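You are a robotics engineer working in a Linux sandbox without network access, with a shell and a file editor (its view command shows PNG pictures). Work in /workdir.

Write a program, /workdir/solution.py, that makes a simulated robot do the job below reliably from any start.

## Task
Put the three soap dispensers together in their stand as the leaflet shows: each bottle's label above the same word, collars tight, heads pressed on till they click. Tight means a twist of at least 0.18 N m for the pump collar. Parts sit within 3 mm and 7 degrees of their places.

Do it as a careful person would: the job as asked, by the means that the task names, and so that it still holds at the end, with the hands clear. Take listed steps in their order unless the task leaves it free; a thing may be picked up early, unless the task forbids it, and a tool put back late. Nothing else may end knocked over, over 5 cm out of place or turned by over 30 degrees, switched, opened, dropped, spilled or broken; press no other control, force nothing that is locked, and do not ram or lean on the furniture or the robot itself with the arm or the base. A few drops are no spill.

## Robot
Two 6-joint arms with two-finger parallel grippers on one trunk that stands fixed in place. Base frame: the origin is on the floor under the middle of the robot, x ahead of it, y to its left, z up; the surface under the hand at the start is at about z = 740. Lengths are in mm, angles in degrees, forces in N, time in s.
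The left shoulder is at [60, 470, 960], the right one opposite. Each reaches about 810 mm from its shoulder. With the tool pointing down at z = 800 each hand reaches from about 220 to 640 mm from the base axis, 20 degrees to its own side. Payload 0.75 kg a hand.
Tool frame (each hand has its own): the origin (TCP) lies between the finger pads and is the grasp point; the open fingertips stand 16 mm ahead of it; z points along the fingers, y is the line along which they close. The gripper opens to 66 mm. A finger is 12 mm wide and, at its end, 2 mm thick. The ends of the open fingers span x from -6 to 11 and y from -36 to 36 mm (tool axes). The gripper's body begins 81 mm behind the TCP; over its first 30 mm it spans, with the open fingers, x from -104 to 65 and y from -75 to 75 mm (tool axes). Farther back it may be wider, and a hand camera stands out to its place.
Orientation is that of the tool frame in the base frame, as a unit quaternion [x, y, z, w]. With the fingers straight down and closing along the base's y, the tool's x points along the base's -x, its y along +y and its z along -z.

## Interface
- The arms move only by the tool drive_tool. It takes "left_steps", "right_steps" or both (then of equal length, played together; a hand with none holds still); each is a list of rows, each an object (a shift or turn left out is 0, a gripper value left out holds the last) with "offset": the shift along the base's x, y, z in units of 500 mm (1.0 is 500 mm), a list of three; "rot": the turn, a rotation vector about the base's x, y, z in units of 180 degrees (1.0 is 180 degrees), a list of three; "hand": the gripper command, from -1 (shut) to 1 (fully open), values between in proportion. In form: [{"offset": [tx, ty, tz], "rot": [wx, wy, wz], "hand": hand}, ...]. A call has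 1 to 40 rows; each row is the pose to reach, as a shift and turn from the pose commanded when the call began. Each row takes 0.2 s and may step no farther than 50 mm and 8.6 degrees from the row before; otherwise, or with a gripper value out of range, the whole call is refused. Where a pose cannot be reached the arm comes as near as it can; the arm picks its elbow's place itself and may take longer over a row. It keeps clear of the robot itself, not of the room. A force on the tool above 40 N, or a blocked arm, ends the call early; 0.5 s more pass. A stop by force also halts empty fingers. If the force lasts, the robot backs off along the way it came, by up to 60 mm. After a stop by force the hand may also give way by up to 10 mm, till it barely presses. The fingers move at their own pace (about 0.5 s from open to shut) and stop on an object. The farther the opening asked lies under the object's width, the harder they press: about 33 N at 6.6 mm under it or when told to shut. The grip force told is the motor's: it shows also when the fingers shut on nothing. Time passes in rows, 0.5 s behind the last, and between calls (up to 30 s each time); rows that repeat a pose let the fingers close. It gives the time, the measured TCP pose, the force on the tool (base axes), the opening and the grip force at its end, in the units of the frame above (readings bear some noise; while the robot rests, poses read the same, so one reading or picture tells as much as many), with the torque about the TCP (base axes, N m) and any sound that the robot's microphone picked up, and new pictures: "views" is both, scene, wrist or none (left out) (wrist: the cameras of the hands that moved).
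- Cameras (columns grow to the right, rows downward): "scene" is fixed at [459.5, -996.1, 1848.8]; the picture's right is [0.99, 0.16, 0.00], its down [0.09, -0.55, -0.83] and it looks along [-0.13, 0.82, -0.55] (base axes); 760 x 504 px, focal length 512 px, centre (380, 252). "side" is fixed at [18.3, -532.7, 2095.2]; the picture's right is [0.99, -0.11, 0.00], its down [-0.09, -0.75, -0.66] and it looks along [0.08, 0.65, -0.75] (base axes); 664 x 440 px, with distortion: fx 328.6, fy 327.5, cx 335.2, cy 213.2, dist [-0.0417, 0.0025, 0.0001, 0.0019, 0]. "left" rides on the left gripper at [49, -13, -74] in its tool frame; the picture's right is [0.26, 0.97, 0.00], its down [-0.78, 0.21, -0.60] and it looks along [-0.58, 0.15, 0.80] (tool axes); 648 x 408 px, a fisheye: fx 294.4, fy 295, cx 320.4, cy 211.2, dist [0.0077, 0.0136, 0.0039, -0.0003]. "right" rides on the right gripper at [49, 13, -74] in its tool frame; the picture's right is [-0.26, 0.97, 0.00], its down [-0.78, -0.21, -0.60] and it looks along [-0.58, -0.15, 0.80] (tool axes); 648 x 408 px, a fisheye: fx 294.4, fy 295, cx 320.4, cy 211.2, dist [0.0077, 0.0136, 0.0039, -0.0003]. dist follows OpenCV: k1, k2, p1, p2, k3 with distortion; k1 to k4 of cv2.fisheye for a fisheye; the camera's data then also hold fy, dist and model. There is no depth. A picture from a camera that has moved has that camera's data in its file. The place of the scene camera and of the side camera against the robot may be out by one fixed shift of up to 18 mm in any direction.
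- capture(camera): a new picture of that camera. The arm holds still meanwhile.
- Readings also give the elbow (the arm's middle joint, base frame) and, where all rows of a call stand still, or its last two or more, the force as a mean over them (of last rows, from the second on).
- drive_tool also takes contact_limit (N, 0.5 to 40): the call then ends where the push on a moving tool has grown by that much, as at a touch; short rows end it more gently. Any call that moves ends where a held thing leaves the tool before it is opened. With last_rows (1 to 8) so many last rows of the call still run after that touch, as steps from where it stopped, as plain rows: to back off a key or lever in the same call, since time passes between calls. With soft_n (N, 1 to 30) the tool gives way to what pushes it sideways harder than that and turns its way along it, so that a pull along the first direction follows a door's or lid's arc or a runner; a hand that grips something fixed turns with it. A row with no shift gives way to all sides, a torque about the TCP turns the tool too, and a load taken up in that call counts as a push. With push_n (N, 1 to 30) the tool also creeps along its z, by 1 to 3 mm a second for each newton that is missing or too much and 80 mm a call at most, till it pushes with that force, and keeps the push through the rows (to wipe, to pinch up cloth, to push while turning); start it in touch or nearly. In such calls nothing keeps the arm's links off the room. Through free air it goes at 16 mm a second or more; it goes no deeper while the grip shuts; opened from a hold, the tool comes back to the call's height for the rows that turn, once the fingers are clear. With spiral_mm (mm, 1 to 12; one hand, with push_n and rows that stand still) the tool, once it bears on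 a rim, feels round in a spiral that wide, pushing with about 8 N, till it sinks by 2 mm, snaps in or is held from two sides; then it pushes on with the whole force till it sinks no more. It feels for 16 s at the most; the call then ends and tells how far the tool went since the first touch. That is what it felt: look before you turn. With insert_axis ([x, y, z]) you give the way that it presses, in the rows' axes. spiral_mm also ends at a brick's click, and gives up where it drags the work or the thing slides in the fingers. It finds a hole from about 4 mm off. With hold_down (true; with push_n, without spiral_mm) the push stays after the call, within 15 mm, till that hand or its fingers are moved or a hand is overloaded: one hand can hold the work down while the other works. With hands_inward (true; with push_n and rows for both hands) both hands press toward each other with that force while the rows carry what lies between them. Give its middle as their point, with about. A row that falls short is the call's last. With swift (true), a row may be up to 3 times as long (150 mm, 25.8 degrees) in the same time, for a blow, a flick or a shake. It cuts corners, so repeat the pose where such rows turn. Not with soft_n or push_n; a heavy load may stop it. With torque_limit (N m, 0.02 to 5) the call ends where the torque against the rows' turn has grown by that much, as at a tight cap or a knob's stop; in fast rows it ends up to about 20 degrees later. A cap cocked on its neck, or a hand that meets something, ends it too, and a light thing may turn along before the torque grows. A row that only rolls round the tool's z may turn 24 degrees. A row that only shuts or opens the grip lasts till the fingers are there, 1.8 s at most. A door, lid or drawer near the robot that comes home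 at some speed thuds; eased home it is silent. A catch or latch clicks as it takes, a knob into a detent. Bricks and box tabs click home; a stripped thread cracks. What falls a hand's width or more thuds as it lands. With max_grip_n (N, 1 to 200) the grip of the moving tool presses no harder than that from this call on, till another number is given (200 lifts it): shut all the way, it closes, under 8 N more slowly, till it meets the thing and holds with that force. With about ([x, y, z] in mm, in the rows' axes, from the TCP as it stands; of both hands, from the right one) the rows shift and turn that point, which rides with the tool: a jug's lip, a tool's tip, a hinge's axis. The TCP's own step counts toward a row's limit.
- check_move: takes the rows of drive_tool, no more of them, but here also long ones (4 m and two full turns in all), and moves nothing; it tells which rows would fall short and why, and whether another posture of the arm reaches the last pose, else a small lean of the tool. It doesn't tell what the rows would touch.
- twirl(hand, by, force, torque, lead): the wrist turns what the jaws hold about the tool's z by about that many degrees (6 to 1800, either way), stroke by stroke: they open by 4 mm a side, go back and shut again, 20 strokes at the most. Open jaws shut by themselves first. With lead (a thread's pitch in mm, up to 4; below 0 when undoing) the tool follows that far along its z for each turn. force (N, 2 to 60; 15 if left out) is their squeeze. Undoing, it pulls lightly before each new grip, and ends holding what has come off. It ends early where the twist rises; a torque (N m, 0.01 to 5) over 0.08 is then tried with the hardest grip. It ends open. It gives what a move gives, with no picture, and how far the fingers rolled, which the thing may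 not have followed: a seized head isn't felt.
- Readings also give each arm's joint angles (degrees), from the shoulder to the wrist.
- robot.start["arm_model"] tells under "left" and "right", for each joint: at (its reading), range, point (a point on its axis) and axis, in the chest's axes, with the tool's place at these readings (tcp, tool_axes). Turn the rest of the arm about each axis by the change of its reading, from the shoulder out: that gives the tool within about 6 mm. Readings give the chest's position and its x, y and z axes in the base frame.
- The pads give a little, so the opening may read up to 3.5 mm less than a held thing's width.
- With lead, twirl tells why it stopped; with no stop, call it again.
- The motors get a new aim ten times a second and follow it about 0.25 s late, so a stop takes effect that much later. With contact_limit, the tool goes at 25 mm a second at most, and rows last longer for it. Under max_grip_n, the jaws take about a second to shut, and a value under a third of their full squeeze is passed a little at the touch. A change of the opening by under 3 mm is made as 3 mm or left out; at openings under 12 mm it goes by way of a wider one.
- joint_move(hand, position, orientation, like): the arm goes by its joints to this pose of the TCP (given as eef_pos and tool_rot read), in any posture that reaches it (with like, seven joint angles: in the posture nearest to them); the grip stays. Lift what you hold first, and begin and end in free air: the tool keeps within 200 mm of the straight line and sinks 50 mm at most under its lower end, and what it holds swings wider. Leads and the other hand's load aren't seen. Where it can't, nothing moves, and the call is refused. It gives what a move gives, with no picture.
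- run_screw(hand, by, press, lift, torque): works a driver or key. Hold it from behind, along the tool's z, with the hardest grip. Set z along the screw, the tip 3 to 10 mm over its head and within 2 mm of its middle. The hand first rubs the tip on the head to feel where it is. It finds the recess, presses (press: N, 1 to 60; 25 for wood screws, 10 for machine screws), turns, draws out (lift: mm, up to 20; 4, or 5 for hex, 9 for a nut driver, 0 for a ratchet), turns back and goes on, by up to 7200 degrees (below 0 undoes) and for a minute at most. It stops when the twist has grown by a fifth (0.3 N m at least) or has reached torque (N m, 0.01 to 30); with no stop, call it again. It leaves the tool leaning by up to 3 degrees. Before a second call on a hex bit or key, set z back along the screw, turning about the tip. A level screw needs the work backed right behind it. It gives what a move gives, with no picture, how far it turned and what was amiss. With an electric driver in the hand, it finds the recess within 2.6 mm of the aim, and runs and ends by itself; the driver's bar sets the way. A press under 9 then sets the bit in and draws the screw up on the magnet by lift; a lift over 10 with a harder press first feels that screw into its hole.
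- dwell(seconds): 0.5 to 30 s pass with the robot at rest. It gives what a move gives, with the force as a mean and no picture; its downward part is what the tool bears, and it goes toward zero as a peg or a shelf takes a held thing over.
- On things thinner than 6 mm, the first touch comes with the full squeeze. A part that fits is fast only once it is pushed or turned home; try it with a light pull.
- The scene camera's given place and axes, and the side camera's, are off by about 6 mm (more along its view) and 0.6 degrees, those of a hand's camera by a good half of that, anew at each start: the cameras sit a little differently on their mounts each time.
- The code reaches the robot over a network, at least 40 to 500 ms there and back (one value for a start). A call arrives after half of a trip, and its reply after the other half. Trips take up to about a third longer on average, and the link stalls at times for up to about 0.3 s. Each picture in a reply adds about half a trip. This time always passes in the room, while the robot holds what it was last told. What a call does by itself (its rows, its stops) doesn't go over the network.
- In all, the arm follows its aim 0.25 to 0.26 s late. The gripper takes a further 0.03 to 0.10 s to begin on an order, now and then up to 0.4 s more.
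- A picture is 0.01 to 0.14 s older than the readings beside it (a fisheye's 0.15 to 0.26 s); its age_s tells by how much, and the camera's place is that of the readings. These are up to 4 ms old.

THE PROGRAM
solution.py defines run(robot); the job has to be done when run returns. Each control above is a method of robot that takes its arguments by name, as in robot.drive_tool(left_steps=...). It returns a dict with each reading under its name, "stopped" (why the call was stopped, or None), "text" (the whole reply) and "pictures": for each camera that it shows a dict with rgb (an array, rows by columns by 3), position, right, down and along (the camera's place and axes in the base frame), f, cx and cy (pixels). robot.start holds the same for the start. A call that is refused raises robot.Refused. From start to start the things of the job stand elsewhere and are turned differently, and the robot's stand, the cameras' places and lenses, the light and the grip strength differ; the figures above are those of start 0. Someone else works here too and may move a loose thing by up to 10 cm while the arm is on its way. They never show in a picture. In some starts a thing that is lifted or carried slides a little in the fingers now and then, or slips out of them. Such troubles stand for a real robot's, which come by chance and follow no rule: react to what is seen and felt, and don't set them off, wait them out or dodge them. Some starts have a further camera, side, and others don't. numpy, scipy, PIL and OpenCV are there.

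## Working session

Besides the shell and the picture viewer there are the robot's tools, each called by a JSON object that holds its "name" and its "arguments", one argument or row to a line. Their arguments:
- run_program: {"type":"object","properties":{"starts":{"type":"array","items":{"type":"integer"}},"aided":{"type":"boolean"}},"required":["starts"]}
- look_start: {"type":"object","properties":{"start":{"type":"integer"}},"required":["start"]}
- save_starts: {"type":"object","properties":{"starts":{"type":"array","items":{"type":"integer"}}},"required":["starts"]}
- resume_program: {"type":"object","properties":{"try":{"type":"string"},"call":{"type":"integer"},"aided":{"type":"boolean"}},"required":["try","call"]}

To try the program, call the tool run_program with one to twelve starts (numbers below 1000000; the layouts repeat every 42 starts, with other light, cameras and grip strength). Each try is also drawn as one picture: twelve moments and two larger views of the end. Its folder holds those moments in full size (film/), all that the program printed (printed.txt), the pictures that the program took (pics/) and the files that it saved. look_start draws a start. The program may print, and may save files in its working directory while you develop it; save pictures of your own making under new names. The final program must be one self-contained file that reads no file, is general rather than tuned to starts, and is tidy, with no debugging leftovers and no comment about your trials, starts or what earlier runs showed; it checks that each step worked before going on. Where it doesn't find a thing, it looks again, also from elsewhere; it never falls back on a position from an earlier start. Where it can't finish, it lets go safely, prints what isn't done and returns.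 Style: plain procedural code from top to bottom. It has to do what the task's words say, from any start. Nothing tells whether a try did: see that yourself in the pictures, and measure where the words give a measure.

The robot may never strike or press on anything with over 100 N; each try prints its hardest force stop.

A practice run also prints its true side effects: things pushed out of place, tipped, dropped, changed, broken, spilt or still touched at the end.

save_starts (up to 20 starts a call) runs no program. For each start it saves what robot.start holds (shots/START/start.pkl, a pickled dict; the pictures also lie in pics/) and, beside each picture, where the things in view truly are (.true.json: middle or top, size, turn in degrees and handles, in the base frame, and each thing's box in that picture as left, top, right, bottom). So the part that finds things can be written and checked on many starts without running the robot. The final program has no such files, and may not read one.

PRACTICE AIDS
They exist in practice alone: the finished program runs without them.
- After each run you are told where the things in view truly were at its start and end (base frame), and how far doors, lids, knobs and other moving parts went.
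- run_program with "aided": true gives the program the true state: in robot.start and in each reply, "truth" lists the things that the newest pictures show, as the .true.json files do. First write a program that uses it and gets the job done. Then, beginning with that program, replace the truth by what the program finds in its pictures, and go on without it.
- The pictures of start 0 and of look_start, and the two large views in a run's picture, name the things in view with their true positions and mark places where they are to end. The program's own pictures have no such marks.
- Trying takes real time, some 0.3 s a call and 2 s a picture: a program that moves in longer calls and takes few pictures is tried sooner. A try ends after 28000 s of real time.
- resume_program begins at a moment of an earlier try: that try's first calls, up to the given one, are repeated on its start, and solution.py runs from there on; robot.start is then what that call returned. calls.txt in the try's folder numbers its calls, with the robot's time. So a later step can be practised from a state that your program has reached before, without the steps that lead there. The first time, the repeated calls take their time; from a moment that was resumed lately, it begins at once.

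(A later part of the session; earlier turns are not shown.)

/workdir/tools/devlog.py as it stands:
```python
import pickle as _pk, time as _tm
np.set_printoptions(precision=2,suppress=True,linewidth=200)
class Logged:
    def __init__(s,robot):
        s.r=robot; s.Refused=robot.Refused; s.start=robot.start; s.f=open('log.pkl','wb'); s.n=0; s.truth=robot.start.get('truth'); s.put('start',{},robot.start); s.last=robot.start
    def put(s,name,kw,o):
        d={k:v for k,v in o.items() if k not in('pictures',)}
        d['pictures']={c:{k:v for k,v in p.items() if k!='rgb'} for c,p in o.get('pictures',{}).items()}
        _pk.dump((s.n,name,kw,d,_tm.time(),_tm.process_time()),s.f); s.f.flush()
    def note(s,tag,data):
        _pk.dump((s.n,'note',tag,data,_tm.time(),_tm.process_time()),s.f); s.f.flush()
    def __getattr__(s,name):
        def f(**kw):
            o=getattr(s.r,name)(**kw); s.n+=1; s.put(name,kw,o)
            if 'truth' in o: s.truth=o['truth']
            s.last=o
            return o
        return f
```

```bash
cd /workdir; cat src/g_find.py
```

```text
# ---------------------------------------------------------------- finding things by their colours

# Logarithms of red over green, of blue over green and of brightness, all against the board's wood.
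PALETTE = {'wood': (0, 0, -.1), 'table': (-.29, .35, 0), 'grey': (-.11, .2, -.2), 'black': (-.08, .17, -1.2),
           'brown': (.17, -.06, -.85), 'red': (.62, .07, -.9), 'blue': (-.5, .66, -.55), 'green': (-.58, -.3, -.3),
           'orange': (.43, -.6, -.4)}
COLOURS = ('blue', 'green', 'orange')
SMALL = ('seal', 'pump', 'collar', 'spring', 'head')
CELL = 2.5
AREA = np.stack(np.meshgrid(np.arange(170, 760, CELL), np.arange(-680, 860, CELL), [0.], indexing='ij'), -1)[:, :, 0]


def learn_wood(views):
    """The wood's colour in each hand's camera."""
    middle = box_points((340, 460), (-200, 450), (752, 752), step=8)
    for hand in HANDS:
        seen = [(view, project(view, middle)) for view in views if view['hand'] == hand]
        S['wood'][hand] = np.median(np.vstack([sample(view['rgb'], pixels[None])[0][is_clear(view, pixels)]
                                               for view, pixels in seen]), 0)


def colour_map(view):
    """For each pixel, the nearest colour's place in the palette."""
    if 'colours' not in view:
        soft = cv2.GaussianBlur(view['rgb'].astype(np.float32), (0, 0), .8)
        logs = np.log((soft + 8) / (S['wood'][view['hand']] + 8)) @ [[1, 0, 0], [-1, -1, .2], [0, 1, 0]]
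        palette = np.array(list(PALETTE.values())) * [1, 1, .2]
        view['colours'] = (logs @ palette.T - (palette ** 2).sum(1) / 2).argmax(2).astype(np.uint8)
    return view['colours']


def coloured(places, names):
    return np.isin(places, [list(PALETTE).index(name) for name in names])


def paint(image, thing, view, corner=(0, 0)):
    for piece in thing['pieces']:
        pixels = (project(view, on_thing(thing, piece)) - corner) * 4
        cv2.fillConvexPoly(image, cv2.convexHull(pixels.round().astype(np.int32)), 1, shift=2)
    return image


def open_map(view, known):
    """The colours where neither the fingers nor known things are in the way, and -1 elsewhere."""
    hidden = np.zeros(view['rgb'].shape[:2], np.uint8)
    for thing in known:
        if (on_thing(thing, thing['skin']) - view['eye']).dot(view['axes'][:, 2]).min() > -20:
            paint(hidden, thing, view)
    return np.where(clear_map(view) > cv2.dilate(hidden, np.ones((5, 5))), colour_map(view).astype(np.int8), -1)


def votes(views, points, known=()):
    """For each colour, the share of the pictures that show it at these points; near ones count most."""
    flat = points.reshape(-1, 3).astype(np.float32)
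    tally = np.zeros((len(PALETTE) + 1, len(flat)), np.float32)
    for view in views:
        weight = (62500 / np.maximum(((flat - view['eye'].astype(np.float32)) ** 2).sum(1), 62500)) ** 1.5
        near = np.flatnonzero(weight > .08)
        tally[pixel_values(open_map(view, known), project(view, flat[near])), near] += weight[near]
    return dict(zip(PALETTE, (tally[:-1] / (tally[:-1].sum(0) + .15)).reshape(-1, *points.shape[:-1])))


def find_box(merit, half, yaws, level):
    """Place and axes of the rectangle that has the most merit inside it and the least around it."""
    size, best = max(merit.shape) + 100, (-np.inf,)
    for yaw in yaws:
        to_map = cv2.getRotationMatrix2D((size / 2, size / 2), yaw, 1)
        to_map[:, 2] += (np.array(merit.shape[::-1]) - size) / 2
        turned = cv2.warpAffine(merit.astype(np.float32), to_map, (size, size), flags=cv2.WARP_INVERSE_MAP + 1)
        inner, outer = (cv2.boxFilter(turned, -1, [int(h / CELL + rim) * 2 + 1 for h in half[::-1]], normalize=False)
                        for rim in (0, 4))
        _, most, _, place = cv2.minMaxLoc(2 * inner - outer)
        if most > best[0]:
            best = most, AREA[0, 0] + [*(to_map @ [*place, 1])[::-1] * CELL, level], rot_z(yaw)
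    return best[1:]


def best_views(views, point, known=(), count=5):
    """The nearest pictures that show a point."""
    def remoteness(view):
        sight = np.linspace(point, view['eye'], 40)[2:]
        hidden = not is_clear(view, project(view, point)) or from_things(sight, known) < 0
        return norm(view['eye'] - point) + 1000 * hidden
    ranked = sorted((remoteness(view), k) for k, view in enumerate(views))
    return [views[k] for far, k in ranked[:count] if far < 700]


def find_board(views):
    """The board, and the part of the area that the table takes up."""
    seen = votes(views, AREA + 748 * UP)
    p, R = find_box(seen['wood'] - .5, SHAPES['board']['blocks'][0][1][:2], np.arange(-8, 8.1, .5), 752)
    S['board'] = fit(new_thing('board', p, R), views, [3, 3, 3, 0, 0, .3])
    table = ndimage.binary_opening(seen['table'] > .6, iterations=2) & (inside_board(AREA) > -350)
    corners = cv2.convexHull(np.argwhere(table | (inside_board(AREA) > -20))[:, ::-1].astype(np.int32))
    S['table'] = ndimage.binary_erosion(cv2.fillConvexPoly(np.zeros(table.shape), corners, 1), iterations=2)


def find_leaflets(views, matches):
    """The leaning plane on which most of the features behind the board lie."""
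    first, second, rays_a, rays_b = matches
    eyes, axes = np.array([view['eye'] for view in views]), np.array([view['axes'] for view in views])
    a, b = np.einsum('nij,nj->ni', axes[first], rays_a), np.einsum('nij,nj->ni', axes[second], rays_b)
    base, normal = eyes[second] - eyes[first], np.cross(a, b)
    points = eyes[first] + a * ((np.cross(base, b) * normal).sum(1) / (norm(normal) ** 2 + 1e-9))[:, None]
    points = points[(norm(normal) > .15) & (abs((unit(normal) * base).sum(1)) < 2) & (points[:, 2] > 770)]
    back = on_thing(S['board'], [175, 0, -BOARD_THICKNESS])
    planes = [(back + [offset, 0, 0], rot_z(yaw) @ rot_y(-60) @ UP)
              for offset in range(10, 110, 2) for yaw in np.arange(-6, 6.1, .5)]
    S['leaflets'] = max(planes, key=lambda plane: np.exp(-((points - plane[0]) @ plane[1] / 3) ** 2).sum())
    S['table'] &= from_leaflets(AREA + back[2] * UP) > 3


def over_table(points):
    return pixel_values(S['table'], ((points - AREA[0, 0]) / CELL)[..., 1::-1])


def find_stand(views, known):
    """The stand, with its x axis toward the words, and the colour of each pocket's word."""
    level = S['board']['p'][2]
    seen = votes(views, AREA + (level + 18) * UP, known)
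    merit = (seen['grey'] + seen['black'] - .3) * S['table']
    stand = new_thing('stand', *find_box(merit, (40, 135), range(-90, 90, 2), level))
    stand = fit(stand, best_views(views, middle_of(stand), known, 7), [4, 4, 1.5, 0, 0, 1.5], known)
    tags = np.array([box_points((32, 35), (k * PITCH - 15, k * PITCH + 15), (34, 34), step=3) for k in (-1, 0, 1)])
    sides = []
    for turned in (stand, dict(stand, R=stand['R'] @ rot_z(180))):
        seen = votes(views, on_thing(turned, tags), known)
        sides += [dict(turned, colours=order, words=np.mean([seen[name][k].mean() for k, name in enumerate(order)]))
                  for order in itertools.permutations(COLOURS)]
    stand = max(sides, key=lambda side: side['words'])
    return [stand] if stand['score'] > .35 and stand['words'] > .15 else []


def find_rack(views, known):
    level = S['board']['p'][2]
    merit = (votes(views, AREA + (level + 4) * UP, known)['brown'] - .3) * (inside_board(AREA) > -25)
    rack = new_thing('rack', *find_box(merit, (45, 95), range(-90, 90, 2), level))
    rack = fit(rack, best_views(views, middle_of(rack), known, 7), [5, 4, 1, 0, 0, 2], known)
    return [rack] if rack['score'] > .25 else []


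def find_racked_pumps(views, known):
    pumps = []
    for rack in of_kind('rack', known):
        for hole in on_thing(rack, [[0, -55, 86], [0, 0, 86], [0, 55, 86]]):
            if all(norm(pump['p'] - hole) > 20 for pump in of_kind('pump', known)):
                pumps.append(fit(new_thing('pump', hole, np.eye(3)), best_views(views, hole + 15 * UP),
                                 [2.5, 2.5, 1.5, 0, 0, 0], known))
    return [pump for pump in pumps if pump['score'] > .4][:3 - len(of_kind('pump', known))]


def at_rest(thing, spot, R):
    """A copy of a thing, turned so and resting on the ground with its middle over a spot."""
    thing = dict(thing, R=R, p=spot - R @ thing['middle'])
    skin = on_thing(thing, thing['skin'])
    return dict(thing, p=thing['p'] + (ground_under(skin, -3) - skin[:, 2]).max() * UP)


def overlap(thing, windows):
    """How well a thing's silhouette matches the patches of its colour, from 0 to 1."""
    both, either = 0, 1
    for view, corner, shown, open_ in windows:
        drawn = (paint(np.zeros(shown.shape, np.uint8), thing, view, corner) > 0) & open_
        both, either = both + (drawn & shown).sum(), either + (drawn | shown).sum()
    return both / either


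def windows_round(middle, radius, views, known, names):
    """In each picture, the filled patches of some colours about a place. Grey ones count only before the table."""
    windows = []
    for view in views:
        scale = 294 / norm(view['eye'] - middle)
        low, high = (np.maximum(project(view, middle) + side * scale * radius, 0).astype(int) for side in (-1, 1))
        places = open_map(view, known)[low[1]:high[1], low[0]:high[0]]
        if min(places.shape) > 4:
            open_ = places >= 0
            if 'grey' in names:
                rays = to_rays(view, np.indices(places.shape)[::-1].transpose(1, 2, 0) + low) @ view['axes'].T
                drop = view['eye'][2] - S['board']['p'][2] + BOARD_THICKNESS
                open_ &= over_table(view['eye'] + rays * drop / np.maximum(-rays[..., 2:], .01))
            shown = (coloured(places, names) & open_).astype(np.uint8)
            for way, size in ((cv2.MORPH_CLOSE, 3 * scale), (cv2.MORPH_OPEN, 2 * scale)):
                shown = cv2.morphologyEx(shown, way, np.ones([int(size / 2) * 2 + 3] * 2))
                shown = ndimage.binary_fill_holes(shown).astype(np.uint8)
            windows.append((view, low, (shown > 0) & open_, open_))
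    return windows


def match_silhouette(thing, spot, tilt, windows):
    """Resting poses near a spot, leaning by about so much, whose silhouettes match: one for either way round."""
    spins = {'bottle': range(0, 90, 18), 'head': range(0, 360, 24)}.get(thing['kind'], [0])
    lean, random = bool(tilt % 180), np.random.default_rng(0)
    guesses = [at_rest(thing, spot, rot_z(yaw) @ rot_y(tilt) @ rot_z(spin))
               for yaw in range(0, 360 if lean else 1, 20) for spin in spins[::1 + 2 * lean]]
    poses = []
    for _ in range(1 + lean):
        best = max((dict(guess, match=overlap(guess, windows)) for guess in guesses), key=lambda guess: guess['match'])
        for size in np.geomspace(.3, .03, 110 if lean else 40):
            turn = rot(random.normal(0, 70 * size, 3) * [lean, lean, 1])
            guess = at_rest(thing, middle_of(best) + random.normal(0, size * thing['radius'] / 2, 3), turn @ best['R'])
            guess['match'] = overlap(guess, windows)
            best = max(best, guess, key=lambda pose: pose['match'])
        poses.append(dict(best, spread=[2.5, 2.5, 1.5 + lean, 5 * lean, 5 * lean, 4]))
        axis, middle = best['R'][:, 2], middle_of(best)
        guesses = [at_rest(thing, middle + shift * axis, rot(180 * about) @ best['R'])
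                   for shift in np.linspace(-.3, .3, 5) * thing['radius'] for about in (UP, best['R'][:, 0])]
    return poses


def match_edges(thing, spot, tilt, views):
    """The same by outlines, for things whose colour doesn't mark them off. A leaning head rests on its spout."""
    head, lean = thing['kind'] == 'head', bool(tilt % 180)
    slant, turn = (9 if tilt % 90 else 5 * head * lean), 12 * (head or lean)
    poses = [fit(at_rest(thing, spot, rot_z(yaw) @ rot_y(tilt) @ rot_z(spin)), views[:2],
                 [5, 5, 1 + slant / 3, slant, slant, turn], rounds=3)
             for yaw in range(0, 360 if turn else 1, 30 if head else 45) for spin in ((76, -76) if head and lean else [0])]
    return [dict(pose, match=pose['score'], spread=[2, 2, 1.5, slant / 2, slant / 2, turn / 2.4])
            for pose in sorted(poses, key=lambda pose: -pose['score'])[:2]]


def likeliest(groups):
    poses = sorted(itertools.chain(*groups), key=lambda pose: -pose['match'])
    return [pose for pose in poses[:5] if pose['match'] > max(.2, poses[0]['match'] - .15)]


def darkness(thing, views):
    """The share of black in a thing's silhouette."""
    places = [colour_map(view)[paint(np.zeros_like(clear_map(view)), thing, view) & clear_map(view) > 0] for view in views]
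    return coloured(np.concatenate([[0], *places]), ['black']).mean()


def find_pose(kinds, spot, views, known, names, tilts):
    """Of some kinds of thing, leaning by one of the tilts, what best explains the pictures at a spot."""
    big = 'bottle' in kinds
    middle = spot + (ground_under(spot) + (40 if big else 9)) * UP
    views, best = best_views(views, middle, known), {'merit': 0, 'score': 0}
    windows = windows_round(middle, 85 if big else 60 if 'pump' in kinds else 32, views, known, names)
    dark = darkness(at_rest(new_thing('spring', spot, np.eye(3)), spot, np.eye(3)), views)
    for kind in kinds:
        if not big and (dark < .1 if kind == 'head' else dark > .5):
            continue
        thing, guesses = new_thing(kind, spot, np.eye(3)), []
        leans = [tilt for tilt in tilts if kind != 'spring' or tilt <= 90]
        if kind not in ('collar', 'spring') or len(tilts) < 3:
            guesses += likeliest([match_silhouette(thing, spot, tilt, windows) for tilt in leans])
        if kind in ('collar', 'spring', 'head') and len(tilts) > 2:
            guesses += likeliest([match_edges(thing, spot, tilt, views) for tilt in leans])
        if kind in ('collar', 'spring', 'seal'):
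            guesses.append(dict(at_rest(thing, spot, np.eye(3)), spread=[4, 4, 1.5, 0, 0, 0]))
        for guess in guesses:
            guess = fit(guess, views, guess['spread'], known)
            covered = overlap(guess, windows)
            guess['merit'] = guess['score'] + .2 * covered - .04 * (guess['spread'][3] > 0) - .1 * (big and tilt_of(guess['R']) > 110)
            if guess['count'] > 40 and covered > .06 and (big or (darkness(guess, views) > .3) == (kind == 'head')):
                best = max(best, guess, key=lambda pose: pose['merit'])
    return best


def peaks(merit, blur, least, count):
    smooth = cv2.GaussianBlur(merit, (0, 0), blur / CELL)
    tops = (smooth == ndimage.maximum_filter(smooth, int(4 * blur / CELL) + 1)) & (smooth > least)
    order = np.argsort(-smooth[tops])[:count]
    return AREA[tops][order], smooth[tops][order]


def read_label(bottle, views):
    """Add what pictures show of the four faces, and turn the bottle's x axis to the likeliest label."""
    patch, frame = box_points((25, 25), (-13, 13), (42, 70), step=5), box_points((25, 25), (-13, 13), (14, 26), step=5)
    evidence = np.array(bottle.get('label', np.zeros(4)))
    for face in range(4):
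        turned = dict(bottle, R=bottle['R'] @ rot_z(90 * face))
        for view in views:
            facing = unit(view['eye'] - on_thing(turned, [25, 0, 55])) @ turned['R'][:, 0]
            if facing > .15:
                inner, outer = (pixel_values(open_map(view, ()), project(view, on_thing(turned, points)))
                                for points in (patch, frame))
                white = coloured(inner, ('grey', 'table', 'wood')).mean() * coloured(outer, [bottle['colour']]).mean()
                evidence[face] += facing * (white ** 2 - coloured(inner, [bottle['colour']]).mean() ** 2)
    face = evidence.argmax()
    bottle.update(R=bottle['R'] @ rot_z(90 * face), label=np.roll(evidence, -face))


def label_known(bottle):
    return bottle['label'][0] - bottle['label'][1:].max() > .15


def bottle_spots(views, known):
    """For each missing bottle, where its colour shows most."""
    level = S['board']['p'][2]
    wanted = [colour for colour in COLOURS if all(thing.get('colour') != colour for thing in known)]
    seen = [votes(views, AREA + (level + height) * UP, known) for height in (12, 35, 60) if wanted]
    in_front = from_leaflets(AREA + (level + 60) * UP) > 0
    return [(spot, colour) for colour in wanted
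            for spot in peaks(np.mean([layer[colour] ** 3 for layer in seen], 0) * in_front, 15, .1, 1)[0]]


def small_spots(views, known):
    """Where small parts may lie, the plainest first, with their colours and kinds. Long streaks don't count."""
    inside, level, spots = inside_board(AREA), S['board']['p'][2], []
    high, low = (votes(views, AREA + (level + height) * UP, known) for height in (7, -5))
    high['grey'] += high['table'] * (inside > 8)
    high['red'] *= 1.5
    in_view = ndimage.binary_dilation(S['table'], iterations=5) & (S['table'] | (from_leaflets(AREA + (level - 12) * UP) < 6))
    for names, kinds in ((('red',), ['seal']), (('black',), ['head', 'collar']), (('grey', 'black'), ['collar', 'spring', 'pump'])):
        merit = np.maximum(sum(high[name] for name in names) * (inside > -12), sum(low[name] for name in names) * (inside < 3))
        streaks = np.maximum(ndimage.median_filter(merit, (1, 41)), ndimage.median_filter(merit, (61, 1)))
        merit = (merit ** 2 - streaks ** 2) * in_view
        spots += [(height, spot, names + ('table',) * int('grey' in names and inside_board(spot) > 35), kinds)
                  for spot, height in zip(*peaks(merit, 5.5, .05, 5 * len(kinds)))]
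    return sorted(spots, key=lambda spot: -spot[0])
```

```bash
cd /workdir; for d in runs/01[5-9]* runs/02*; do [ -f $d/dev.txt ] && grep -H -E "has left the hand" $d/dev.txt | sed 's/runs.//; s/.dev.txt//; s/## Trying again, as//' | while read l; do s=${d##*start}; echo "$l | L$((s%42)) | $(grep -c 'done$' $d/dev.txt)"; done; done; ls -d runs/01[5-9]* runs/02* | wc -l; n=$(grep -n "has left the hand" runs/024_start1297/dev.txt | head -1 | cut -d: -f1); sed -n "$((n-14)),$((n+200))p" runs/024_start1297/dev.txt | grep -v -E "pose .* score 0.[0-3]|carry" | cut -c1-175 | head -70
```

```text
016_start1020:692 1861s  the spring has left the hand. | L12 | 0
016_start1030:212 594s  the pump has left the hand. | L22 | 0
017_start1064:95 342s  the bottle has left the hand. | L14 | 3
020_start1116:105 362s  the bottle has left the hand. | L24 | 2
020_start1128:185 687s ## While clearing the hands, the rack has left the hand. | L36 | 3
020_start1128:197 729s ## While clearing the hands, the rack has left the hand. | L36 | 3
021_start1152:97 393s  the bottle has left the hand. | L18 | 3
021_start1152:188 738s  the head has left the hand. | L18 | 3
023_start1247:93 315s  the bottle has left the hand. | L29 | 3
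023_start1247:276 775s  the seal has left the hand. | L29 | 3
024_start1268:282 830s  the collar has left the hand. | L8 | 0
024_start1278:38 198s  the collar has left the hand. | L18 | 0
024_start1297:381 1094s  the head has left the hand. | L37 | 2
024_start1298:105 388s  the bottle has left the hand. | L38 | 0
92
355 1027s     look_at_load spring d [ 0.5 -0.  -0.2] [-1.4 -0.6 -0.3] s0.54/60 ('T', [348, 21], 180.0, 1, [916.0, 932.0])
355 1027s     look_at_seat collar d [ 0.1 -0.2 -0.3] [0. 0. 0.] s0.74/123 ('T', [338, 39], -118.0, 0, [862.0, 880.0])
368 1047s     inspect spring d [ 1.2 -0.1 -0.9] [ 0.7  2.5 -0. ] s0.71/44 ('T', [339, 39], 176.0, 0, [880.0, 896.0])
368 1047s     inspect spring d [ 2.  -0.6 -2. ] [-5.3 -8.6 -0.6] s0.68/69 ('T', [339, 39], 176.0, 0, [880.0, 896.0])
368 1047s RELAY head [ 644.6 -307.1  751.6] yaw -82 tilt 83 ('T', [653, -318], 61.0, 80, [729.0, 770.0]) s0.48 right cost 260 grip 50/-105 to [ 480. -191.  781.] lean 100 cpu 
370 1074s     anew yaw -82 -> -82 s0.46
377 1086s     grip 23.1 True
378 1088s   ! ['stopped in row 3 (right hand): the held thing left the tool; the commanded pose is now the measured one']
378 1088s ## Trying again, as a move ended early: stopped in row 3 (right hand): the held thing left the tool; the commanded pose is now the measured one.
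378 1088s PUT BACK right
381 1094s ## Trying again, as the head has left the hand.
381 1094s LOOK AGAIN [array([ 653.06, -303.55,  816.18])]
384 1112s looked [ 653.06 -303.55  751.55] [('right', 274), ('right', 277), ('right', 278)]
387 1130s looked [ 652.5  -305.    747.55] [('right', 186), ('right', 246)]
387 1130s pose [ 652.5 -305. ] ['head'] 7 head [ 642.6 -308.6  750.5] yaw -79 tilt 81 merit 0.49 score 0.43
387 1130s searched 19 cpu 146
387 1130s FIT head [ 353.8 -407.   750.5] yaw -36 tilt 0 ('T', [425, -463], -90.0, 0, [752.0, 773.0]) s0.66 pocket 1 right cost 4 grip -20/0 cpu 147
388 1168s     anew yaw -36 -> -36 s0.63
390 1174s     grip 24.7 True
392 1185s     look_at_load head d [0.6 0.1 1.1] [ 0.1  0.3 -0.5] s0.56/122 ('T', [425, -463], -90.0, 0, [752.0, 773.0])
392 1185s     look_at_load head d [ 1.  -0.1  1.7] [ 0.6 -0.6  1.5] s0.57/114 ('T', [425, -463], -90.0, 0, [752.0, 773.0])
392 1185s     look_at_load head d [ 1.  -0.2  1.9] [ 0.   0.3 -0.7] s0.57/118 ('T', [425, -463], -90.0, 0, [752.0, 773.0])
392 1185s     look_at_seat collar d [ 0.7  0.9 -0.4] [0. 0. 0.] s0.75/125 ('T', [338, 39], -117.0, 0, [862.0, 880.0])
400 1198s   ! ['heard: snap']
400 1198s     press 12 906.7
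402 1201s     anew yaw 177 -> -174 s0.56
402 1201s     inspect head d [0.8 0.6 1.1] [-0.1  0.9 -4.6] s0.50/210 ('T', [651, -319], 65.0, 80, [729.0, 770.0])
402 1201s     inspect head d [ 1.2 -0.1  2.2] [-1.9  0.7 -3.4] s0.49/209 ('T', [651, -319], 65.0, 80, [729.0, 770.0])
402 1201s AIM 8.8
403 1213s     anew yaw -174 -> -174 s0.60
405 1223s     grip 25.2 True
408 1228s     anew yaw 177 -> 178 s0.62
408 1228s     inspect head d [-0.3  0.3 -0.4] [1.6 0.8 0.3] s0.62/190 ('T', [651, -319], 65.0, 80, [729.0, 770.0])
408 1228s     inspect head d [-0.1 -0.2 -0.3] [-0.3  0.2  0.4] s0.62/192 ('T', [651, -319], 65.0, 80, [729.0, 770.0])
408 1228s FIT head [ 442.1 -462.2  751.7] yaw -180 tilt 0 ('T', [425, -463], -90.0, 0, [752.0, 773.0]) s0.59 pocket 2 right cost 1 grip -160/0 cpu 165
409 1238s     anew yaw -180 -> -179 s0.62
411 1244s     grip 24.4 True
412 1249s     look_at_load head d [ 0.1 -0.2 -0.1] [ 0.1 -0.3 -0.5] s0.70/131 ('T', [342, -133], -93.0, 0, [922.0, 943.0])
412 1249s     look_at_seat collar d [ 0.4 -0.4  0. ] [0. 0. 0.] s0.69/100 ('T', [330, -141], 141.0, 0, [862.0, 880.0])
419 1261s     press 12 910.2
420 1262s   ! ['heard: snap']
420 1262s     press 16 905.5
422 1266s     anew yaw 177 -> 164 s0.66
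422 1266s     inspect head d [-0.  -0.   1.5] [-0.2 -0.7  0.1] s0.52/209 ('T', [319, -138], -106.0, 0, [896.0, 918.0])
422 1266s     inspect head d [-0.3  0.   1.5] [-0.5  0.5 -0. ] s0.52/210 ('T', [319, -138], -106.0, 0, [896.0, 918.0])
422 1266s AIM -13.0
423 1273s     anew yaw 164 -> 164 s0.66
425 1282s     grip 25.2 True
428 1288s     anew yaw 177 -> 177 s0.65
428 1288s     inspect head d [-0.4 -0.4  0.4] [-0.6  0.4 -0.2] s0.66/192 ('T', [318, -141], -93.0, 0, [897.0, 918.0])
428 1288s     inspect head d [-0.6 -0.1  0.6] [ 0.5  0.7 -0. ] s0.66/192 ('T', [318, -141], -93.0, 0, [897.0, 918.0])
428 1288s LOOK AGAIN []
440 1360s pose [ 652.5 -310. ] ['head'] 2 head [ 652.9 -306.3  739.4] yaw -79 tilt 0 merit 0.55 score 0.41
443 1381s looked [ 652.5  -310.    747.55] [('right', 187), ('right', 251)]
443 1381s pose [ 652.5 -310. ] ['head'] 7 head [ 642.5 -309.5  751.7] yaw -77 tilt 85 merit 0.52 score 0.45
443 1381s searched 19 cpu 215
443 1381s LOOK AGAIN []
455 1480s pose [ 652.5 -312.5] ['head'] 2 head [ 653.3 -306.7  738.3] yaw -78 tilt 0 merit 0.56 score 0.42
458 1501s looked [ 652.5  -312.5   747.55] [('right', 151), ('right', 150)]
458 1501s searched 19 cpu 253
458 1501s LOOK AGAIN []
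470 1604s pose [ 650.  -312.5] ['head'] 2 head [ 653.6 -306.2  738.5] yaw -76 tilt 0 merit 0.56 score 0.42
473 1625s looked [ 650.   -312.5   747.55] [('right', 186), ('right', 248)]
473 1625s pose [ 650.  -312.5] ['head'] 7 head [ 642.6 -308.9  751.8] yaw -78 tilt 83 merit 0.54 score 0.46
473 1625s searched 20 cpu 288
473 1625s RELAY head [ 642.6 -308.9  751.8] yaw -78 tilt 83 ('T', [651, -319], 65.0, 80, [729.0, 770.0]) s0.46 right cost 303 grip 50/-105 to [ 480. -191.  781.] lean 100 cpu 
475 1668s     anew yaw -78 -> -78 s0.49
482 1680s     grip 0.0 False
484 1684s ## Trying again, as the head did not come between the fingers.
484 1684s LOOK AGAIN [array([ 653.51, -307.2 ,  752.87])]
```

```bash
cd /workdir; ls; wc -l src/*.py; ls runs 2>/dev/null | tail -15; cat tools/build.sh
```

```text
__pycache__
exp
pics
runs
shots
solution.py
src
src_old1
src_old2
src_old3
src_old4
src_old5
src_old6
src_old7
src_old8
src_old9
start0
tools
view
   108 src/a_kin.py
   209 src/b_motion.py
   173 src/c_camera.py
   183 src/d_shapes.py
   162 src/e_room.py
   228 src/f_plan.py
   312 src/g_find.py
   205 src/h_search.py
   504 src/i_handle.py
   172 src/j_stand.py
    72 src/k_run.py
  2328 total
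023_start1235
023_start1247
023_start1249
024_start1268
024_start1269
024_start1277
024_start1278
024_start1281
024_start1284
024_start1291
024_start1295
024_start1296
024_start1297
024_start1298
024_start1301
#!/bin/bash
# usage: build.sh expfile
cd /workdir; cat src/*.py tools/devlog.py exp/dev.py "$@" > solution.py; python -m py_compile solution.py && wc -l solution.py
```

```bash
cd /workdir; cat src/d_shapes.py
```

```text
# ---------------------------------------------------------------- shapes, and fitting their outlines to pictures

# A shape has rounds (radius, from z, to z) and bores about its z axis, blocks and pockets (middle, half sizes,
# corner radius). Its x axis is the way of the spout, the label or the stand's words.
PITCH = 90
SHAPES = {
    'seal': {'rounds': [(7.7, 0, 6.4), (12.1, 6.4, 9)], 'bores': [(6.3, 0, 9)]},
    'collar': {'rounds': [(17.1, 0, 18)], 'bores': [(6.5, 14.4, 18), (13.3, 0, 14.4)]},
    'spring': {'rounds': [(8.4, 0, 15.5)], 'bores': [(6.9, 0, 15.5)]},
    'head': {'rounds': [(11, 0, 13), (13, 13, 19.2), (11.1, 19.2, 21)], 'bores': [(4.5, 0, 10)],
             'blocks': [((24, 0, 16.1), (12.4, 3.9, 3.1), 1)]},
    'pump': {'rounds': [(2.4, -73.5, -25), (5.5, -25, 0), (11.8, 0, 1.8), (5.9, 1.8, 21), (3.8, 21, 30.5)]},
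    'bottle': {'rounds': [(12.3, 88, 107)], 'bores': [(8.8, 60, 107)],
               'blocks': [((0, 0, 44.8), (24.9, 24.9, 44.8), 4)]},
    'stand': {'blocks': [((0, 0, 17), (39.7, 134.8, 17), 1)],
              'pockets': [((0, k * PITCH, 23), (26.5, 26.5, 11), 0) for k in (-1, 0, 1)]},
    'rack': {'blocks': [((0, 0, 4), (45, 95, 4), 1), ((0, 0, 42), (18, 85, 42), 1)]},
    'board': {'blocks': [((0, 0, -6), (175, 440, 6), 1)]},
}


def skin_points(shape):
    """Points on the outer edges of each piece of a shape."""
    ring = np.array([rot_z(angle)[:, 0] for angle in range(0, 360, 30)])
    pieces = [np.vstack([r * ring + low * UP, r * ring + high * UP]) for r, low, high in shape.get('rounds', ())]
    return pieces + [box_points(*np.transpose([np.subtract(middle, half), np.add(middle, half)]), step=45)
                     for middle, half, _ in shape.get('blocks', ())]


def box_points(*ranges, step=20):
    grid = np.meshgrid(*[np.linspace(low, high, int((high - low) / step) + 2) for low, high in ranges])
    return np.stack(grid, -1).reshape(-1, 3)


def new_thing(kind, p, R, **more):
    pieces = skin_points(SHAPES[kind])
    skin = np.vstack(pieces)
    middle = np.array([0, 0, (skin[:, 2].min() + skin[:, 2].max()) / 2])
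    return dict(kind=kind, shape=SHAPES[kind], p=np.array(p, float), R=R, pieces=pieces, skin=skin, middle=middle,
                radius=norm(skin - middle).max(), spacing={'board': 12, 'stand': 5, 'rack': 5, 'bottle': 2.5}.get(kind, 1.5),
                pivot=10 * UP if kind == 'pump' else middle, **more)


def box_distance(excess):
    return norm(np.maximum(excess, 0)) + np.minimum(excess.max(-1), 0)


def distance(shape, points):
    """Signed distance of points, given in the shape's own axes."""
    radius, z = norm(points[..., :2]), points[..., 2]

    def to_round(r, low, high, extra=0):
        return box_distance(np.stack([radius - r, abs(z - (low + high) / 2) - (high - low) / 2 - extra], -1))
    solid = np.min([to_round(*part) for part in shape.get('rounds', ())] +
                   [box_distance(abs(points - middle) - half + corner) - corner
                    for middle, half, corner in shape.get('blocks', ())], 0)
    for bore in shape.get('bores', ()):
        solid = np.maximum(solid, -to_round(*bore, .6))
    for middle, half, _ in shape.get('pockets', ()):
        solid = np.maximum(solid, -box_distance(abs(points - middle) - half - [0, 0, .6]))
    return solid


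def in_thing(thing, points):
    return (points - thing['p']) @ thing['R']


def on_thing(thing, points):
    return np.asarray(points, float) @ thing['R'].T + thing['p']


def outline(shape, eye, spacing):
    """Points and tangents of the edges that face an eye, all in the shape's own axes."""
    points, tangents = [], []

    def add_line(a, b):
        count = int(norm(b - a) / spacing + .6)
        points.append(a + np.outer((np.arange(count) + .5) / max(count, 1), b - a))
        tangents.append(np.tile(unit(b - a), (count, 1)))
    rounds, bores = shape.get('rounds', []), shape.get('bores', [])
    for r, low, high in rounds + bores:
        angle = np.linspace(0, 2 * np.pi, int(2 * np.pi * r / spacing) + 4, endpoint=False)
        ring = np.stack([np.cos(angle), np.sin(angle), 0 * angle], 1)
        for z, out in ((low, -1), (high, 1)):
            rim = r * ring + z * UP
            if (r, low, high) in rounds:
                edge = distance(shape, rim + .8 * (ring + out * UP)) > .9
            else:
                edge = (distance(shape, rim + .5 * (ring + out * UP)) > -.2) & (abs(distance(shape, rim)) < .2)
            points.append(rim[edge])
            tangents.append(np.cross(UP, ring)[edge])
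        if (r, low, high) in rounds and norm(eye[:2]) > r:
            for side in (1, -1):
                foot = rot_z(heading(eye) + side * np.degrees(np.arccos(r / norm(eye[:2]))))[:, 0] * r
                add_line(foot + low * UP, foot + high * UP)
    for middle, half, corner in shape.get('blocks', []) + shape.get('pockets', []):
        for along, u, v in (np.roll(np.eye(3), k, 0) for k in range(3)):
            for a, b in ((u, v), (u, -v), (-u, v), (-u, -v)):
                core = middle + (a + b) * (np.array(half) - corner)
                facing = [(eye - core) @ face > corner for face in (a, b)]
                normal = unit(a + b)
                if facing[0] != facing[1]:
                    normal = unit(np.cross(along, eye - core))
                    normal *= np.sign(normal @ (a + b))
                if corner < 2 and (corner or (a + b)[2] > 0) or facing[0] != facing[1] and corner:
                    reach = along * (np.array(half) - corner)
                    add_line(core + corner * normal - reach, core + corner * normal + reach)
    points, tangents = np.vstack(points), np.vstack(tangents)
    toward = unit(eye - points)[:, None] * np.r_[0, .7:20:1.3, np.geomspace(21, 120, 14)][:, None]
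    seen = distance(shape, points[:, None] + toward).min(1) > -.25
    return points[seen], tangents[seen]


def seen_outline(thing, view, covers=()):
    """A thing's edges in a picture: points, pixels and the edges' directions there (as doubled angles)."""
    eye = in_thing(thing, view['eye'])
    points, tangents = outline(thing['shape'], eye, thing['spacing'] * max(1, norm(eye) / 200))
    points, tangents = on_thing(thing, points), tangents @ thing['R'].T
    pixels = project(view, points)
    way = unit(project(view, points + .1 * tangents) - pixels)
    seen = is_clear(view, pixels)
    line = np.linspace(middle_of(thing), view['eye'], 30)
    beside_board = thing['kind'] != 'board' and inside_board(line[0]) < 0
    for cover in [*covers, S['board']] if beside_board else covers:
        if distance(cover['shape'], in_thing(cover, line)).min() < thing['radius'] + 8 and len(points):
            sight = np.linspace(points + 2 * unit(view['eye'] - points), view['eye'], 50)
            seen &= distance(cover['shape'], in_thing(cover, sight)).min(0) > 1.5
    doubled = np.stack([way[:, 1] ** 2 - way[:, 0] ** 2, -2 * way[:, 0] * way[:, 1]], 1)
    return points[seen], pixels[seen], doubled[seen]


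def edge_strength(view, pixels, doubled, blur):
    """0 to 1: how plainly the picture has an edge of the right direction at each pixel."""
    size, flat = view['rgb'].shape[1::-1], pixels.reshape(-1, 2)
    low = np.clip(flat.min(0) - 3 * blur - 3, 0, np.subtract(size, 8)).astype(int)
    high = np.clip(flat.max(0) + 3 * blur + 4, low + 8, size).astype(int)
    patch = cv2.GaussianBlur(view['rgb'][low[1]:high[1], low[0]:high[0]].astype(np.float32), (0, 0), blur)
    gx, gy = cv2.Sobel(patch, -1, 1, 0, scale=1 / 8), cv2.Sobel(patch, -1, 0, 1, scale=1 / 8)
    gain = (blur ** 2 + .6) / (cv2.blur(patch.mean(2), (15, 15)) + 30) ** 2
    field = np.dstack([(gx * gx - gy * gy).sum(2) * gain, 2 * (gx * gy).sum(2) * gain]).astype(np.float32)
    strength = np.sqrt(np.maximum((sample(field, pixels - low) * doubled).sum(-1), 0))
    return strength / (strength + .08)


def fit(thing, views, spread, covers=(), rounds=7, axes=np.eye(3)):
    """Shift and turn a thing till its outline lies on the pictures' edges.

    The spread (mm and degrees, along and about the axes) is how far it may be off. Returns a copy with the mean strength of those edges as its score."""
    thing, spread = dict(thing), np.array(spread, float)
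    random, cover, moved = np.random.default_rng(0), np.diag(spread ** 2), np.zeros(6)
    for step in range(rounds + 1):
        if step in (0, 2, 4):
            edges = [(view, *seen_outline(thing, view, covers)) for view in views]
            edges = [(view, in_thing(thing, points), doubled) for view, points, _, doubled in edges if len(points) > 5]
        if not edges:
            return dict(thing, score=0., count=0)
        tries = random.multivariate_normal(np.zeros(6), cover, 1 if step == rounds else 240 if step else 700)
        tries[0] = 0
        total, count = 0, 0
        pivot = on_thing(thing, thing['pivot'])
        for view, local, doubled in edges:
            points = on_thing(thing, local)
            pixels = project(view, points)
            changes = [np.broadcast_to(axis, points.shape) for axis in axes.T]
            changes += [np.radians(np.cross(axis, points - pivot)) for axis in axes.T]
            effect = np.array([project(view, points + change) - pixels for change in changes])
            shifts = (tries @ effect.reshape(6, -1)).reshape(len(tries), -1, 2)
            blur = np.clip(.3 * shifts.std(0).mean(), .7, 3.5)
            total = total + edge_strength(view, pixels + shifts, doubled, blur).sum(1)
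            count += len(points)
        if step == rounds:
            # The faces of a collar that lies on its side mirror the wood, which weakens their edges.
            mirrors = thing['kind'] == 'collar' and abs(thing['R'][2, 2]) < .5
            return dict(thing, score=float(total[0] / count) + .13 * mirrors, count=count)
        merit = total / count - .004 * (((moved + tries) / (spread + 1e-6)) ** 2).sum(1)
        best = tries[np.argsort(-merit)[:14]]
        change = best[:4].mean(0) if step else best[0]
        cover = .8 * (best - change).T @ (best - change) / len(best) + .1 * cover
        moved += change
        turn = rot(axes @ change[3:])
        thing['R'], thing['p'] = turn @ thing['R'], pivot + axes @ change[:3] + turn @ (thing['p'] - pivot)
```

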